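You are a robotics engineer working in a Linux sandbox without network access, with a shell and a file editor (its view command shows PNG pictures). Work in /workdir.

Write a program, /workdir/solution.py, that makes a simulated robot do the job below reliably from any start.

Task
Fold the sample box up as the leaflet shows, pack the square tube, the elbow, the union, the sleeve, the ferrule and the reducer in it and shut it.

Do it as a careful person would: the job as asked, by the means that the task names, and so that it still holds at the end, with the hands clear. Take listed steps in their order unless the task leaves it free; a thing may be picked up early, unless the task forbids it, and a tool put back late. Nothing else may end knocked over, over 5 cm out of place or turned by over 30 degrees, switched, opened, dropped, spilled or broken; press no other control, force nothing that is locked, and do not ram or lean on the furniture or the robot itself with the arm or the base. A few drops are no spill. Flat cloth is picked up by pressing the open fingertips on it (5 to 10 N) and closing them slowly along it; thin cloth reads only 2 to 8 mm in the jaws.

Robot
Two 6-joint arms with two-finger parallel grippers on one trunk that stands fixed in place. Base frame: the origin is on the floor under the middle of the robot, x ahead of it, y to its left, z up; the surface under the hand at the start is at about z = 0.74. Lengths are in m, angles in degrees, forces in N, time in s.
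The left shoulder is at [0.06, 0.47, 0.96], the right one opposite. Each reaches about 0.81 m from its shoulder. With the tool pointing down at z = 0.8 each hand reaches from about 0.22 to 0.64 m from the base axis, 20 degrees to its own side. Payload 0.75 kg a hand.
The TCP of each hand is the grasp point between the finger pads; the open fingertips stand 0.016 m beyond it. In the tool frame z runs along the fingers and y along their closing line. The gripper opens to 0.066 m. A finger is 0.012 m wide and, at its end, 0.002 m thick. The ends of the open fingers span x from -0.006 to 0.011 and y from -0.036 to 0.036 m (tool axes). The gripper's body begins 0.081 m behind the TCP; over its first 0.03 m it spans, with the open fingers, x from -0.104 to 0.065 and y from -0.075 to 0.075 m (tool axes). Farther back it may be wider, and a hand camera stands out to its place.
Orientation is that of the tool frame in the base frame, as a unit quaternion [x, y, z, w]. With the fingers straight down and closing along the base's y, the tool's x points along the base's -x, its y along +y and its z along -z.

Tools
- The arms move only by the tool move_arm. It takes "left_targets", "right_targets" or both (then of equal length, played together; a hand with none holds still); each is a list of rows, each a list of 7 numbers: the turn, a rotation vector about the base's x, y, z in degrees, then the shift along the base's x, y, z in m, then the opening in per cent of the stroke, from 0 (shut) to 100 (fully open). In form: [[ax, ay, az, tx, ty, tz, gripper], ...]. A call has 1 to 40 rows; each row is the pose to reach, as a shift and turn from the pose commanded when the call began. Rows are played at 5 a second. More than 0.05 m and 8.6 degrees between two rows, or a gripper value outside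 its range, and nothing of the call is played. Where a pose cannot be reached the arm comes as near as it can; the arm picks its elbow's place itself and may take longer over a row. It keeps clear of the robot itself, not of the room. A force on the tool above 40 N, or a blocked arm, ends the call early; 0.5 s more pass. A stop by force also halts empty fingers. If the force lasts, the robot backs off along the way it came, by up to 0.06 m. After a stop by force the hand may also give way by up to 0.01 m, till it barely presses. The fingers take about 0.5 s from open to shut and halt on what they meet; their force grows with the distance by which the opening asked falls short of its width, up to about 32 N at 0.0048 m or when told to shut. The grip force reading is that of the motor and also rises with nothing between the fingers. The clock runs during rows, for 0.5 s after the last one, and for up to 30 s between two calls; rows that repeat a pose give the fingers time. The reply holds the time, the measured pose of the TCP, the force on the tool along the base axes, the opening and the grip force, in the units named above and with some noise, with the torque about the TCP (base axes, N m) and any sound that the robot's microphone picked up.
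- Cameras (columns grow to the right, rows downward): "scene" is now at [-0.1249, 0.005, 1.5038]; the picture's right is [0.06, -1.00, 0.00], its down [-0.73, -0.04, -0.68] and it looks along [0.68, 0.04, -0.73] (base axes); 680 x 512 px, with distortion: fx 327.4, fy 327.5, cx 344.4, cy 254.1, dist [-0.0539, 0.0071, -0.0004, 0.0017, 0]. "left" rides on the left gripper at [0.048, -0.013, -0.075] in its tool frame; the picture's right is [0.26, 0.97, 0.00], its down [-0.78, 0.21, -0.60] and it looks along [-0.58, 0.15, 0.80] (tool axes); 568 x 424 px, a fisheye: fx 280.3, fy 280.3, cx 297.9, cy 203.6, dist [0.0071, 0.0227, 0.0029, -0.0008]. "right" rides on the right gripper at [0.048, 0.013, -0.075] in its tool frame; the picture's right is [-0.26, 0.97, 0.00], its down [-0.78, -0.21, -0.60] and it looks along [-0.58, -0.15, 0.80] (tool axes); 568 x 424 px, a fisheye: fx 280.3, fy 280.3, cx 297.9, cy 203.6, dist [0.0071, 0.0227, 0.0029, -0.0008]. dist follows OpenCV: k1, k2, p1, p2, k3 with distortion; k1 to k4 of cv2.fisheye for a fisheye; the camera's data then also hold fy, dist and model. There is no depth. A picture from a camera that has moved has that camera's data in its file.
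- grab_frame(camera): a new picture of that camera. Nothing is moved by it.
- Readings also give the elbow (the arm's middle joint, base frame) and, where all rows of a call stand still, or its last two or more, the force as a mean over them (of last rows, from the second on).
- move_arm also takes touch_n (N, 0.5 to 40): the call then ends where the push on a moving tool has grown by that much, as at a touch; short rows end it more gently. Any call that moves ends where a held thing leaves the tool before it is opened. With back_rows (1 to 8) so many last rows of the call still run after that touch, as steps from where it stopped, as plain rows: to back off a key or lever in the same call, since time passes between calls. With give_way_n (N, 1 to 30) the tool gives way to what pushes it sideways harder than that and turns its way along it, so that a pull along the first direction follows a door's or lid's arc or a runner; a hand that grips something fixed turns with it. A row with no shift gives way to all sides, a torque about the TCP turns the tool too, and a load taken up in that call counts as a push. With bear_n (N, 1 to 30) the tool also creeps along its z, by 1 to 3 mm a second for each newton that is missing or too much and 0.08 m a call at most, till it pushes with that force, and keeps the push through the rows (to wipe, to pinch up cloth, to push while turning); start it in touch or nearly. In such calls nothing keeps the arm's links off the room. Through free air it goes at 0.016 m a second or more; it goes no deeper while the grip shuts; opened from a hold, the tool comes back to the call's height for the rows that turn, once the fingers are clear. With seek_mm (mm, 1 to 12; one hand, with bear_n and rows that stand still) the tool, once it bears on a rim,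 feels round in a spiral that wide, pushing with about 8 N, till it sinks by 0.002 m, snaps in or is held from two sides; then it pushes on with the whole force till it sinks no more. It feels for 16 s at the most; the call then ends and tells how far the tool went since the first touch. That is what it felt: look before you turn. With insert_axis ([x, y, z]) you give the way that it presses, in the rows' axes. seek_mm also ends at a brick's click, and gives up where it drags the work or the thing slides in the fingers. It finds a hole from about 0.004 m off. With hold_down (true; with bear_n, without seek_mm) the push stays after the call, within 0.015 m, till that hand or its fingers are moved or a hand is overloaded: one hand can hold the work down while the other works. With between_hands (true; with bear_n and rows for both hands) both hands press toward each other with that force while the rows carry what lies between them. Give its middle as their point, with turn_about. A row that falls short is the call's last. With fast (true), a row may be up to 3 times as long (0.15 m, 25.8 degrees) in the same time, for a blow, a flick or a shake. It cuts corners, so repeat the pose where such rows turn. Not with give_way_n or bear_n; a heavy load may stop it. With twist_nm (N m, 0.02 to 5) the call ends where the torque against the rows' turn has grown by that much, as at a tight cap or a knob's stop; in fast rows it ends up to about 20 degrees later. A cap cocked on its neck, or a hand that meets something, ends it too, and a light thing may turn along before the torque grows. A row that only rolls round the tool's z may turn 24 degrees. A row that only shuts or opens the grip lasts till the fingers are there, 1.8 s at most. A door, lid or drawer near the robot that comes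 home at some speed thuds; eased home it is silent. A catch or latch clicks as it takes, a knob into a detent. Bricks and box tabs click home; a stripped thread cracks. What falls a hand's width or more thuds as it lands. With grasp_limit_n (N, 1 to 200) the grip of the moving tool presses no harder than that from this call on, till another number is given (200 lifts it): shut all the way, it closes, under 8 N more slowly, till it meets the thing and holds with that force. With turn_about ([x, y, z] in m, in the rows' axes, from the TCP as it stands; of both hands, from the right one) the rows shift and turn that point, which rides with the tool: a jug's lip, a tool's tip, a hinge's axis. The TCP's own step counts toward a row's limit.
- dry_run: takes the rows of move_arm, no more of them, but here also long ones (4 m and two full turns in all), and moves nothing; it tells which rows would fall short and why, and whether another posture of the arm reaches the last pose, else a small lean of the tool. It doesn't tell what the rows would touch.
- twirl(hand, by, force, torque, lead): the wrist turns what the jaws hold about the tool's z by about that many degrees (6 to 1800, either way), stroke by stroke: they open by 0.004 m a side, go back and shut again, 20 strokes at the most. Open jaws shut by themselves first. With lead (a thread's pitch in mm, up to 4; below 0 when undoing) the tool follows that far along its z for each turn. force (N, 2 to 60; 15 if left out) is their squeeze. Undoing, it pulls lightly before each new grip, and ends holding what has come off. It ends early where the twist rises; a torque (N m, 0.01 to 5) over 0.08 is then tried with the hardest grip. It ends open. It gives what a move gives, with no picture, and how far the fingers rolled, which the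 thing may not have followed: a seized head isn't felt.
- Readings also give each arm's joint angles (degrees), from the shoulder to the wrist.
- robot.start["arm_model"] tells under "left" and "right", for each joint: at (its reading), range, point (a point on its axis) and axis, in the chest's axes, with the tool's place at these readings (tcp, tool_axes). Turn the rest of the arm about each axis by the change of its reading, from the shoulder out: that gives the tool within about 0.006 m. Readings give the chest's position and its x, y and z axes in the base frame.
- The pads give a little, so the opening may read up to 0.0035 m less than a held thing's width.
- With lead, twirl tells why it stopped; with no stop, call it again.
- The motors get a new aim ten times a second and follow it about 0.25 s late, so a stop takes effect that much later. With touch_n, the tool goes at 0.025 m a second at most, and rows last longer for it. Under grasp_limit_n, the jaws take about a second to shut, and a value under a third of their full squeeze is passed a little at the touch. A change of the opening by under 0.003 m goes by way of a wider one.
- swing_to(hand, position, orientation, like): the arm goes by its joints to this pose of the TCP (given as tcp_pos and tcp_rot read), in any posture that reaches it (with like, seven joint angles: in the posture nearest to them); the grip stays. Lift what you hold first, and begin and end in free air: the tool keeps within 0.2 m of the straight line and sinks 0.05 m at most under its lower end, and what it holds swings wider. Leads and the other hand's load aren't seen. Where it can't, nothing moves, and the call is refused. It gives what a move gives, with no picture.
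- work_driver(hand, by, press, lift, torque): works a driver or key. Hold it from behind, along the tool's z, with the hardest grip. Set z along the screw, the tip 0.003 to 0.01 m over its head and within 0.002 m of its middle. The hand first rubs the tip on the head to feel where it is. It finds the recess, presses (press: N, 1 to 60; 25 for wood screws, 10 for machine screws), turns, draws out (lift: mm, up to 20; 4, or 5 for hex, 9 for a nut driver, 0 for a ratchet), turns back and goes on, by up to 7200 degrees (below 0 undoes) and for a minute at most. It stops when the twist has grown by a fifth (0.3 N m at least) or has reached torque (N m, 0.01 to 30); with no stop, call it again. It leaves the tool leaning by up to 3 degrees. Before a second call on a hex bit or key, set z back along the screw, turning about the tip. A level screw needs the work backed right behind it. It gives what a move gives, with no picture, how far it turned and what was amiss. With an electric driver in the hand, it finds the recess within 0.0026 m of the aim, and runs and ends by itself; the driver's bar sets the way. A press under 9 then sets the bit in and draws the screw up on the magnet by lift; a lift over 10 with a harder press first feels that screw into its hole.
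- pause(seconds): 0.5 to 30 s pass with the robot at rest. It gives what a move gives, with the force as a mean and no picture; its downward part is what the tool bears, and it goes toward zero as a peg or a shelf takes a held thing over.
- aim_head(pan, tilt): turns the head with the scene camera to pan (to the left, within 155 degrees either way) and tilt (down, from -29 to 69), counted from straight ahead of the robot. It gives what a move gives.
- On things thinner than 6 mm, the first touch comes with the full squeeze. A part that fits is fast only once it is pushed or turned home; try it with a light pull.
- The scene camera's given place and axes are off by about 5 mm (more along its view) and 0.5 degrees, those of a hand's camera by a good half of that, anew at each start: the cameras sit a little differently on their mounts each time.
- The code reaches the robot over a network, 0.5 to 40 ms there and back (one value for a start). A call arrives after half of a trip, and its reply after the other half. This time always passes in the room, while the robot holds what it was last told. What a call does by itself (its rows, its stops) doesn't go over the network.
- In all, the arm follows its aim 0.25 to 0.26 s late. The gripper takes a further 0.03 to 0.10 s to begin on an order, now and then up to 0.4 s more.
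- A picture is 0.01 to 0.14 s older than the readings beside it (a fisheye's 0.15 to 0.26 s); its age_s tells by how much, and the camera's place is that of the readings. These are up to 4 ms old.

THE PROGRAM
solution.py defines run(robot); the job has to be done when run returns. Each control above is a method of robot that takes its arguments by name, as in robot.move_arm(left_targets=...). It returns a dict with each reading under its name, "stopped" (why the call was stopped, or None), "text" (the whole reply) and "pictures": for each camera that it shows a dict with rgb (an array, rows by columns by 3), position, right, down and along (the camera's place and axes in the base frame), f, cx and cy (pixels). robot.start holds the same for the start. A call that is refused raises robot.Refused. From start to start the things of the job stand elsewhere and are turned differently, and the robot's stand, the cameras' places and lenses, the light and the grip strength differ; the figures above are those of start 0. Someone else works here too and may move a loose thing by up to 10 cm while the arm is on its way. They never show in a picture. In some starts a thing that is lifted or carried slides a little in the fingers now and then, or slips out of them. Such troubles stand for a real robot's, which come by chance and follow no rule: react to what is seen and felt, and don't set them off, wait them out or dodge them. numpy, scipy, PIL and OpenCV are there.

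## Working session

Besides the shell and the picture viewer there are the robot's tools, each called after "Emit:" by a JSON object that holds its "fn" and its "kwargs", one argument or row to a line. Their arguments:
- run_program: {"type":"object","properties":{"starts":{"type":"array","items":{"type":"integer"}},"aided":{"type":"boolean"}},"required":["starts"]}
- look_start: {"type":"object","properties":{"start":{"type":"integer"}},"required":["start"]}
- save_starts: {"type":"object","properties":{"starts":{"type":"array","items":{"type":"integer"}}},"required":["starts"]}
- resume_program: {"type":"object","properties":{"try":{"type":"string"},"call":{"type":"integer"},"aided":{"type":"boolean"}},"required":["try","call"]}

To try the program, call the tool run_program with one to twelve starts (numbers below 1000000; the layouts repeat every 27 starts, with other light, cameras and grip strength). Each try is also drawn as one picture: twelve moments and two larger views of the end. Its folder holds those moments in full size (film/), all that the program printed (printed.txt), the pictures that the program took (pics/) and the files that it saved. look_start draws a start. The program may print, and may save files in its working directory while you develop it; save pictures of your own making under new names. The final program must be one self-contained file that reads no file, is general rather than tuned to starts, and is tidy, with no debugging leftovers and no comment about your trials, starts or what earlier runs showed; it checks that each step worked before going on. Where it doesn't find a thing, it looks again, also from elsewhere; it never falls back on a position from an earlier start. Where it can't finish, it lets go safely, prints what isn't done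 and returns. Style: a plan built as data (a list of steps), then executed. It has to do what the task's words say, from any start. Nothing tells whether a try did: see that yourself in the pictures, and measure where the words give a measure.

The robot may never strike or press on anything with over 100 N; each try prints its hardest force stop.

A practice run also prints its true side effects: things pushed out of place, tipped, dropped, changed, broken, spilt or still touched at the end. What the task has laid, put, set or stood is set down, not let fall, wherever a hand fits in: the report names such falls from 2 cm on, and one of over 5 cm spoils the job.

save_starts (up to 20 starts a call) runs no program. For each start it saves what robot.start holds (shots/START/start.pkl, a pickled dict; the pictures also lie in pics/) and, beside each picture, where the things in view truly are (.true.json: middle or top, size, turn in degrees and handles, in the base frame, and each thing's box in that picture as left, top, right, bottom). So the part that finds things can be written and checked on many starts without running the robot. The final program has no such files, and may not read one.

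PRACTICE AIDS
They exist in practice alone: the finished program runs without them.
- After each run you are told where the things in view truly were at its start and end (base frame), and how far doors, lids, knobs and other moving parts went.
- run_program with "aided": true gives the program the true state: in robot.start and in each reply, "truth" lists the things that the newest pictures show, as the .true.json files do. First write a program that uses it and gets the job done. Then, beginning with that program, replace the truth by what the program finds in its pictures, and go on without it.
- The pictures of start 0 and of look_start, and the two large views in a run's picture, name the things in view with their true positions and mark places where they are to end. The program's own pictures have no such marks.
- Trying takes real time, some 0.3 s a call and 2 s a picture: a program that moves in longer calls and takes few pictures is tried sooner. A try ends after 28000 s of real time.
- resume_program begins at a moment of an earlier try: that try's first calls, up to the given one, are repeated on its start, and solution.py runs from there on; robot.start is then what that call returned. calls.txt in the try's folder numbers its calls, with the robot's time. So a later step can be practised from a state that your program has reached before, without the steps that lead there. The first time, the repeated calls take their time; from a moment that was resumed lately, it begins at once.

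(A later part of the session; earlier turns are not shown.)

Emit:
{"fn": "run_program", "kwargs": {
  "starts": [0,2,7,19],
  "aided": true
}}

```text
start 0: the program ran to its end; ended at 558 s after 378 calls; force stops 0; side effects: none; picture: runs/061_start0/film.png
truly, at the start (base frame, m): sample box middle [0.427, -0.007, 0.741], turned 45.0 degrees; square tube middle [0.364, 0.471, 0.75], turned 99.0 degrees; sample box inside top [0.426, -0.006, 0.742], turned 45.0 degrees; elbow middle [0.533, 0.265, 0.752], turned -130.0 degrees; union middle [0.372, 0.302, 0.755], turned 70.0 degrees; sleeve middle [0.295, -0.196, 0.75], turned 131.0 degrees; ferrule middle [0.484, -0.36, 0.751], turned -45.0 degrees; reducer middle [0.404, -0.33, 0.755], turned 157.0 degrees; sample box right back ear middle [0.446, 0.155, 0.741], turned to 0.0 degrees (shut 90.0, open 0.0); sample box right lid wing middle [0.367, 0.221, 0.741], turned to 0.0 degrees (shut 90.0, open 0.0); sample box back wall middle [0.355, 0.065, 0.741], turned to -0.0 degrees (shut 90.0, open 0.0); sample box lid middle [0.286, 0.134, 0.741], turned to -0.0 degrees (shut 90.0, open 0.0); sample box right side middle [0.518, 0.083, 0.741], turned to -0.0 degrees (shut 90.0, open 0.0); sample box left side middle [0.336, -0.098, 0.741], turned to 0.0 degrees (shut 90.0, open 0.0); sample box lid flap middle [0.219, 0.201, 0.741], turned to 0.0 degrees (shut 90.0, open 0.0); sample box left front ear middle [0.408, -0.169, 0.741], turned to -0.0 degrees (shut 90.0, open 0.0)
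truly, at the end (base frame, m): sample box middle [0.396, -0.012, 0.741], turned -2.0 degrees; square tube middle [0.364, 0.471, 0.75], turned 99.0 degrees; sample box inside top [0.396, -0.011, 0.742], turned -2.0 degrees; elbow middle [0.521, 0.404, 0.752], turned -45.0 degrees; union middle [0.388, 0.359, 0.755], turned 175.0 degrees; sleeve middle [0.306, -0.429, 0.75], turned 85.0 degrees; ferrule middle [0.484, -0.36, 0.751], turned -45.0 degrees; reducer middle [0.385, -0.349, 0.755], turned 172.0 degrees; sample box wall top middle [0.393, -0.12, 0.786], turned to 28.6 degrees (shut 90.0, open 0.0); sample box inner wall middle [0.393, -0.095, 0.796], turned to 82.9 degrees (shut 90.0, open 0.0); sample box left front ear middle [0.319, -0.083, 0.771], turned to 87.7 degrees (shut 90.0, open 0.0); sample box front wall middle [0.393, -0.103, 0.762], turned to 52.2 degrees (shut 90.0, open 0.0); sample box lid middle [0.401, 0.188, 0.741], turned to 0.0 degrees (shut 90.0, open 0.0); sample box left lid wing middle [0.283, 0.195, 0.741], turned to 0.3 degrees (shut 90.0, open 0.0); sample box left back ear middle [0.323, 0.063, 0.77], turned to 89.5 degrees (shut 90.0, open 0.0); sample box lid flap middle [0.404, 0.282, 0.741], turned to 0.3 degrees (shut 90.0, open 0.0)
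truly, parts that move: sample box right back ear turns from 90 (shut) to 0 (open) degrees: 0 at the start, -24.3 to 172 on the way, 93.8 at the end; sample box right lid wing turns from 90 (shut) to 0 (open) degrees: 0 at the start, 0 to 0.3 on the way, 0.3 at the end; sample box back wall turns from 90 (shut) to 0 (open) degrees: -0 at the start, -0.3 to 1.3 on the way, 0.3 at the end; sample box lid turns from 90 (shut) to 0 (open) degrees: -0 at the start, -0.2 to 0.2 on the way, 0 at the end; sample box right side turns from 90 (shut) to 0 (open) degrees: -0 at the start, -0 to 155 on the way, 88.9 at the end; sample box left side turns from 90 (shut) to 0 (open) degrees: 0 at the start, 0 to 157.6 on the way, 83.6 at the end; sample box lid flap turns from 90 (shut) to 0 (open) degrees: 0 at the start, 0 to 0.4 on the way, 0.3 at the end; sample box left front ear turns from 90 (shut) to 0 (open) degrees: -0 at the start, -51.3 to 172 on the way, 87.7 at the end
0 27 
1 29 <29 squ 0.76 e7 elb 1.02 e12 uni 1.11 e7 sle 1.05 e3 fer 1.09 e4 red 1.55 e5>
2 65 (31 red 1.49 d1 e4) gap 40.8 gap 40.8 (38 red 1.54 d2 e4) (40 uni 1.63 d2 e6) gap 32.2 gap 32.1 (47 uni 1.29 d17 e10 tilt73) (49 elb 1.57 d5 e9) gap 23.7 gap 23.7 (56 elb 1.48 d3 e6) (58 sle 1.14 d2 e4) gap 31.8 gap 31.8 (65 sle 1.28 d1 e3)
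3 119 [71 0.86] [77 0.86] [83 0.86] [89 0.87] [95 0.87] 48 49+ [119 0.92 Rside 84 Rfe -28 Rbe -28]
4 169 [125 0.89 Rfe -24/-22] [131 0.88] 52 52 50 51+ [169 0.92 Lside 83 Lfe -30/-30 Lbe -31/-32]
5 186 [175 0.87] [186 0.91 Rfe 91]
6 196 [196 0.91 Lfe 89/91]
  [200 move_arm] stopped in row 21 (left hand): the held thing left the tool
7 202 
fold the far back ear in: it found no way there; nothing moved
7 208 [208 0.88 Rbe 95]
8 218 [218 0.86 Lbe 90/90]
DONE t 414.2
9 269 52+ [269 0.85 top 86/9 inner 4/85]
10 378 [275 0.80 Rside 81/81 Rbe 95/94 Lside 84/84] w7.9 w6.0 w6.2 w6.2 w6.3 w6.0 w5.9 clicks 0 [378 0.89 front 50/52 top 69/29 inner 44/83 Rfe 90/88]
roll the front wall over the ears: the fold is not as it should be
NOT DONE roll the front wall over the ears

start 2: the program ran to its end; ended at 583 s after 380 calls; force stops 0; side effects: none; picture: runs/061_start2/film.png
truly, at the start (base frame, m): sample box middle [0.426, 0.021, 0.741], turned 173.0 degrees; square tube middle [0.651, 0.369, 0.75], turned -138.0 degrees; sample box inside top [0.426, 0.02, 0.742], turned 173.0 degrees; elbow middle [0.546, 0.326, 0.752], turned -113.0 degrees; union middle [0.682, 0.211, 0.755], turned 12.0 degrees; sleeve middle [0.641, -0.43, 0.75], turned -112.0 degrees; ferrule middle [0.501, -0.42, 0.751], turned 22.0 degrees; reducer middle [0.627, -0.342, 0.755], turned -126.0 degrees; sample box lid flap middle [0.391, -0.27, 0.741], turned to 0.0 degrees (shut 90.0, open 0.0); sample box lid middle [0.402, -0.177, 0.741], turned to -0.0 degrees (shut 90.0, open 0.0); sample box left lid wing middle [0.519, -0.195, 0.741], turned to 0.0 degrees (shut 90.0, open 0.0); sample box back wall middle [0.414, -0.079, 0.741], turned to -0.0 degrees (shut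 90.0, open 0.0); sample box right lid wing middle [0.284, -0.166, 0.741], turned to 0.0 degrees (shut 90.0, open 0.0); sample box left back ear middle [0.541, -0.094, 0.741], turned to 0.0 degrees (shut 90.0, open 0.0); sample box right side middle [0.299, 0.037, 0.741], turned to -0.0 degrees (shut 90.0, open 0.0); sample box right front ear middle [0.311, 0.138, 0.741], turned to -0.0 degrees (shut 90.0, open 0.0)
truly, at the end (base frame, m): sample box middle [0.403, -0.002, 0.741], turned -178.0 degrees; square tube middle [0.651, 0.369, 0.75], turned -138.0 degrees; sample box inside top [0.403, -0.003, 0.742], turned -178.0 degrees; elbow middle [0.547, 0.349, 0.752], turned -52.0 degrees; union middle [0.682, 0.211, 0.755], turned 12.0 degrees; sleeve middle [0.641, -0.43, 0.75], turned -112.0 degrees; ferrule middle [0.501, -0.42, 0.751], turned 22.0 degrees; reducer middle [0.58, -0.515, 0.755], turned -140.0 degrees; sample box inner wall middle [0.401, 0.094, 0.803], turned to 86.9 degrees (shut 90.0, open 0.0); sample box wall top middle [0.4, 0.111, 0.782], turned to 1.2 degrees (shut 90.0, open 0.0); sample box lid middle [0.409, -0.202, 0.741], turned to -0.0 degrees (shut 90.0, open 0.0); sample box right front ear middle [0.327, 0.068, 0.77], turned to 90.6 degrees (shut 90.0, open 0.0); sample box front wall middle [0.401, 0.091, 0.761], turned to 46.7 degrees (shut 90.0, open 0.0); sample box right back ear middle [0.33, -0.076, 0.77], turned to 90.3 degrees (shut 90.0, open 0.0); sample box right lid wing middle [0.29, -0.209, 0.741], turned to 0.2 degrees (shut 90.0, open 0.0); sample box back wall middle [0.406, -0.104, 0.741], turned to 0.0 degrees (shut 90.0, open 0.0)
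truly, parts that move: sample box lid flap turns from 90 (shut) to 0 (open) degrees: 0 at the start, 0 to 0.6 on the way, 0.6 at the end; sample box lid turns from 90 (shut) to 0 (open) degrees: -0 at the start, -0.2 to -0 on the way, -0 at the end; sample box left lid wing turns from 90 (shut) to 0 (open) degrees: 0 at the start, 0 to 0.4 on the way, 0.3 at the end; sample box back wall turns from 90 (shut) to 0 (open) degrees: -0 at the start, -0 to 0.4 on the way, 0 at the end; sample box right lid wing turns from 90 (shut) to 0 (open) degrees: 0 at the start, 0 to 0.3 on the way, 0.2 at the end; sample box left back ear turns from 90 (shut) to 0 (open) degrees: 0 at the start, -15.1 to 172 on the way, 90.3 at the end; sample box right side turns from 90 (shut) to 0 (open) degrees: -0 at the start, -0 to 162.2 on the way, 84.8 at the end; sample box right front ear turns from 90 (shut) to 0 (open) degrees: -0 at the start, -65.1 to 172 on the way, 90.6 at the end
0 27 
1 29 <29 squ 0.89 e13 elb 1.15 e15 uni 1.03 e12 sle 1.11 e5 fer 1.09 e4 red 1.48 e7>
2 47 (31 red 1.44 d1 e8) gap 40.2 gap 40.2 (38 red 1.58 d1 e9) (40 elb 1.58 d2 e14) gap 23.7 gap 23.7 (47 elb 1.40 d1 e13)
3 83 [53 0.86 ERR 10mm -1deg t0] [59 0.87 ERR 10mm -0deg t0] 46 46+ [83 0.90 Lside 79 Lfe -17 Lbe -16]
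4 151 [89 0.89 Lfe -17/-14 Lbe -17/-15] [95 0.90] 53 52 51 52 52 47 46 45
stand the near side wall up: an edge could not be lifted off the table
4 173 [156 0.89 Rside 21 Rfe -0/0 Rbe -0] [162 0.88] [173 0.91 Rside 84 Rfe -32/-31 Rbe -34/-34]
5 190 [179 0.86] [190 0.90 Lfe 92]
6 200 [200 0.89 Rfe 92/91]
7 210 [210 0.87 Lbe 91]
8 220 [220 0.87 Rbe 88/91]
DONE t 430.8
9 271 53+ [271 0.81 top 88/8 inner 8/86]
10 380 [277 0.76 Rside 85/85 Lside 80/79 Lfe 91/87 Lbe 90/90] w43.2 w42.8 w42.7 w42.8 w42.6 w42.6 w42.4 clicks 0 [380 0.87 moved 19 1 front 46/47 top 32/1 inner 57/87]
roll the front wall over the ears: the fold is not as it should be
NOT DONE roll the front wall over the ears

start 7: the program ran to its end; ended at 513 s after 343 calls; force stops 0; side effects: none; picture: runs/061_start7/film.png
truly, at the start (base frame, m): sample box middle [0.442, 0.01, 0.741], turned 180.0 degrees; square tube middle [0.298, 0.448, 0.75], turned -30.0 degrees; sample box inside top [0.442, 0.009, 0.742], turned 180.0 degrees; elbow middle [0.475, 0.386, 0.752], turned -103.0 degrees; union middle [0.596, 0.264, 0.755], turned 92.0 degrees; sleeve middle [0.518, -0.3, 0.752], turned 121.0 degrees; ferrule middle [0.389, -0.353, 0.751], turned -144.0 degrees; reducer middle [0.466, -0.507, 0.755], turned -48.0 degrees; sample box lid middle [0.441, -0.19, 0.741], turned to 0.0 degrees (shut 90.0, open 0.0); sample box right lid wing middle [0.323, -0.193, 0.741], turned to -0.0 degrees (shut 90.0, open 0.0); sample box back wall middle [0.442, -0.092, 0.741], turned to -0.0 degrees (shut 90.0, open 0.0); sample box right back ear middle [0.314, -0.091, 0.741], turned to -0.0 degrees (shut 90.0, open 0.0); sample box lid flap middle [0.441, -0.284, 0.741], turned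 to -0.0 degrees (shut 90.0, open 0.0); sample box right front ear middle [0.315, 0.112, 0.741], turned to -0.0 degrees (shut 90.0, open 0.0); sample box left lid wing middle [0.56, -0.194, 0.741], turned to 0.0 degrees (shut 90.0, open 0.0); sample box right side middle [0.314, 0.01, 0.741], turned to -0.0 degrees (shut 90.0, open 0.0)
truly, at the end (base frame, m): sample box middle [0.409, 0.018, 0.741], turned -178.0 degrees; square tube middle [0.298, 0.448, 0.75], turned -30.0 degrees; sample box inside top [0.409, 0.017, 0.742], turned -178.0 degrees; elbow middle [0.475, 0.386, 0.752], turned -103.0 degrees; union middle [0.581, 0.354, 0.755], turned 0.0 degrees; sleeve middle [0.527, -0.384, 0.75], turned 106.0 degrees; ferrule middle [0.387, -0.386, 0.751], turned -161.0 degrees; reducer middle [0.466, -0.507, 0.755], turned -48.0 degrees; sample box wall top middle [0.405, 0.126, 0.786], turned to 27.9 degrees (shut 90.0, open 0.0); sample box inner wall middle [0.406, 0.101, 0.796], turned to 83.8 degrees (shut 90.0, open 0.0); sample box front wall middle [0.406, 0.109, 0.762], turned to 52.2 degrees (shut 90.0, open 0.0); sample box right front ear middle [0.332, 0.088, 0.77], turned to 87.7 degrees (shut 90.0, open 0.0); sample box lid middle [0.416, -0.182, 0.741], turned to 0.0 degrees (shut 90.0, open 0.0); sample box right lid wing middle [0.298, -0.19, 0.741], turned to 0.2 degrees (shut 90.0, open 0.0); sample box right back ear middle [0.337, -0.057, 0.77], turned to 90.2 degrees (shut 90.0, open 0.0); sample box back wall middle [0.413, -0.084, 0.741], turned to -0.0 degrees (shut 90.0, open 0.0)
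truly, parts that move: sample box lid turns from 90 (shut) to 0 (open) degrees: 0 at the start, -0.3 to 0.2 on the way, 0 at the end; sample box right lid wing turns from 90 (shut) to 0 (open) degrees: -0 at the start, -0 to 0.3 on the way, 0.2 at the end; sample box back wall turns from 90 (shut) to 0 (open) degrees: -0 at the start, -0.2 to 1.1 on the way, -0 at the end; sample box right back ear turns from 90 (shut) to 0 (open) degrees: -0 at the start, -32.7 to 172 on the way, 90.2 at the end; sample box lid flap turns from 90 (shut) to 0 (open) degrees: -0 at the start, -0.1 to 0.4 on the way, 0.3 at the end; sample box right front ear turns from 90 (shut) to 0 (open) degrees: -0 at the start, -57 to 172 on the way, 87.7 at the end; sample box left lid wing turns from 90 (shut) to 0 (open) degrees: 0 at the start, 0 to 0.4 on the way, 0.3 at the end; sample box right side turns from 90 (shut) to 0 (open) degrees: -0 at the start, -0 to 159.2 on the way, 84.3 at the end
0 27 
1 29 <29 squ 0.78 e5 elb 1.04 e5 uni 0.97 e6 sle 1.00 e6 fer 1.13 e7 red 1.50 e7>
2 56 (31 fer 1.22 d4 e9) gap 24.2 gap 24.2 (38 fer 1.33 d4 e10) (40 sle 1.12 d3 e9) gap 31.3 gap 31.3 (47 sle 1.26 d2 e11) (49 uni 1.43 d0 e6) gap 32.5 gap 32.5 (56 uni 1.62 d2 e3)
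3 92 [62 0.87] [68 0.88] 48 48+ [92 0.94 Lside 83 Lfe -26 Lbe -26]
4 136 [98 0.88 Lfe -23/-20] [104 0.88 Lbe -23/-21] 53 53 52+ [136 0.91 Rside 84 Rfe -31/-30 Rbe -32/-33]
5 153 [142 0.89] [153 0.90 Lfe 92]
6 163 [163 0.89 Rfe 91/91]
7 173 [173 0.87 Lbe 90]
8 183 [183 0.88 Rbe 87/91]
DONE t 362.9
9 234 51+ [234 0.83 top 89/9 inner 7/86]
10 343 [240 0.73 Rside 86/84 Lside 81/80 Lfe 93/88 Lbe 90/91] w7.6 w6.3 w6.0 w6.4 w5.9 w6.3 w6.2 clicks 0 [343 0.87 front 52/52 top 62/28 inner 49/84]
roll the front wall over the ears: the fold is not as it should be
NOT DONE roll the front wall over the ears

start 19: the program ran to its end; ended at 574 s after 369 calls; force stops 0; side effects: none; picture: runs/061_start19/film.png
truly, at the start (base frame, m): sample box middle [0.461, 0.124, 0.741], turned 144.0 degrees; square tube middle [0.396, 0.368, 0.75], turned 67.0 degrees; sample box inside top [0.46, 0.123, 0.742], turned 144.0 degrees; elbow middle [0.596, 0.422, 0.752], turned -100.0 degrees; union middle [0.679, 0.32, 0.755], turned 152.0 degrees; sleeve middle [0.563, -0.26, 0.75], turned -91.0 degrees; ferrule middle [0.352, -0.371, 0.751], turned 1.0 degrees; reducer middle [0.419, -0.291, 0.755], turned 11.0 degrees; sample box lid flap middle [0.289, -0.115, 0.741], turned to 0.0 degrees (shut 90.0, open 0.0); sample box right back ear middle [0.298, 0.116, 0.741], turned to 0.0 degrees (shut 90.0, open 0.0); sample box lid middle [0.344, -0.038, 0.741], turned to -0.0 degrees (shut 90.0, open 0.0); sample box right side middle [0.357, 0.199, 0.741], turned to 0.0 degrees (shut 90.0, open 0.0); sample box right lid wing middle [0.246, 0.028, 0.741], turned to 0.0 degrees (shut 90.0, open 0.0); sample box back wall middle [0.401, 0.041, 0.741], turned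 to -0.0 degrees (shut 90.0, open 0.0); sample box right front ear middle [0.417, 0.281, 0.741], turned to -0.0 degrees (shut 90.0, open 0.0); sample box left lid wing middle [0.438, -0.111, 0.741], turned to 0.0 degrees (shut 90.0, open 0.0)
truly, at the end (base frame, m): sample box middle [0.405, 0.005, 0.741], turned 178.0 degrees; square tube middle [0.453, 0.375, 0.75], turned -1.0 degrees; sample box inside top [0.405, 0.004, 0.742], turned 178.0 degrees; elbow middle [0.596, 0.422, 0.752], turned -100.0 degrees; union middle [0.679, 0.32, 0.755], turned 152.0 degrees; sleeve middle [0.59, -0.383, 0.75], turned -106.0 degrees; ferrule middle [0.352, -0.402, 0.751], turned -14.0 degrees; reducer middle [0.471, -0.383, 0.755], turned -19.0 degrees; sample box wall top middle [0.408, 0.113, 0.786], turned to 28.5 degrees (shut 90.0, open 0.0); sample box inner wall middle [0.407, 0.088, 0.796], turned to 82.9 degrees (shut 90.0, open 0.0); sample box right front ear middle [0.333, 0.081, 0.771], turned to 87.7 degrees (shut 90.0, open 0.0); sample box front wall middle [0.408, 0.097, 0.762], turned to 52.2 degrees (shut 90.0, open 0.0); sample box lid middle [0.399, -0.194, 0.741], turned to 0.0 degrees (shut 90.0, open 0.0); sample box right lid wing middle [0.281, -0.194, 0.741], turned to 0.2 degrees (shut 90.0, open 0.0); sample box right back ear middle [0.328, -0.064, 0.771], turned to 90.4 degrees (shut 90.0, open 0.0); sample box back wall middle [0.402, -0.096, 0.741], turned to -0.0 degrees (shut 90.0, open 0.0)
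truly, parts that move: sample box lid flap turns from 90 (shut) to 0 (open) degrees: 0 at the start, 0 to 0.4 on the way, 0.3 at the end; sample box right back ear turns from 90 (shut) to 0 (open) degrees: 0 at the start, -31.6 to 172 on the way, 90.4 at the end; sample box lid turns from 90 (shut) to 0 (open) degrees: -0 at the start, -0.2 to 0.1 on the way, 0 at the end; sample box right side turns from 90 (shut) to 0 (open) degrees: 0 at the start, 0 to 158 on the way, 88.5 at the end; sample box right lid wing turns from 90 (shut) to 0 (open) degrees: 0 at the start, 0 to 0.2 on the way, 0.2 at the end; sample box back wall turns from 90 (shut) to 0 (open) degrees: -0 at the start, -0.1 to 1 on the way, -0 at the end; sample box right front ear turns from 90 (shut) to 0 (open) degrees: -0 at the start, -53.2 to 171.9 on the way, 87.7 at the end; sample box left lid wing turns from 90 (shut) to 0 (open) degrees: 0 at the start, 0 to 0.3 on the way, 0.2 at the end
0 27 
1 29 <29 squ 0.91 e1 elb 1.06 e7 uni 0.86 e2 sle 1.08 e8 fer 1.18 e7 red 1.50 e8>
2 40 (31 fer 1.14 d1 e6) gap 24.1 gap 23.8 (38 fer 1.09 d2 e6) (40 squ 0.35 d45 e67/-39)
make room for folding: the square tube is not where it should be
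2 74 [45 0.93] <47 squ 0.86 e1 elb 1.07 e7 uni 0.87 e1 sle 1.09 e8 fer 1.21 e7 red 1.51 e8> (49 squ 0.92 d2 e3) gap 19.2 gap 19.2 (56 squ 0.92 d1 e3) (58 red 1.45 d2 e6) gap 40.4 gap 40.4 (65 red 1.50 d1 e6) (67 sle 1.28 d2 e6) gap 31.2 gap 31.2 (74 sle 1.31 d1 e5)
3 116 [80 0.91] [86 0.87] [92 0.87] 45 46+ [116 0.93 Lside 83 Lfe -25 Lbe -25]
4 146 [122 0.90 Lfe -23/-21 Lbe -23/-21] [128 0.91] 52+ [146 0.93 Rside 84 Rfe -30/-29 Rbe -31/-32]
5 163 [152 0.88] [163 0.91 Lfe 92]
6 173 [173 0.90 Rfe 92/92]
7 183 [183 0.88 Lbe 94]
8 193 [193 0.86 Rbe 90/91]
DONE t 404.9
9 260 51 52+ [260 0.85 top 85/6 inner 8/85]
10 369 [266 0.80 Rside 84/84 Lside 82/81 Lfe 94/90 Lbe 93/93] w7.7 w6.1 w6.1 w6.0 w6.3 w6.1 w6.2 clicks 0 [369 0.87 front 52/52 top 62/28 inner 49/83]
roll the front wall over the ears: the fold is not as it should be
NOT DONE roll the front wall over the ears
```

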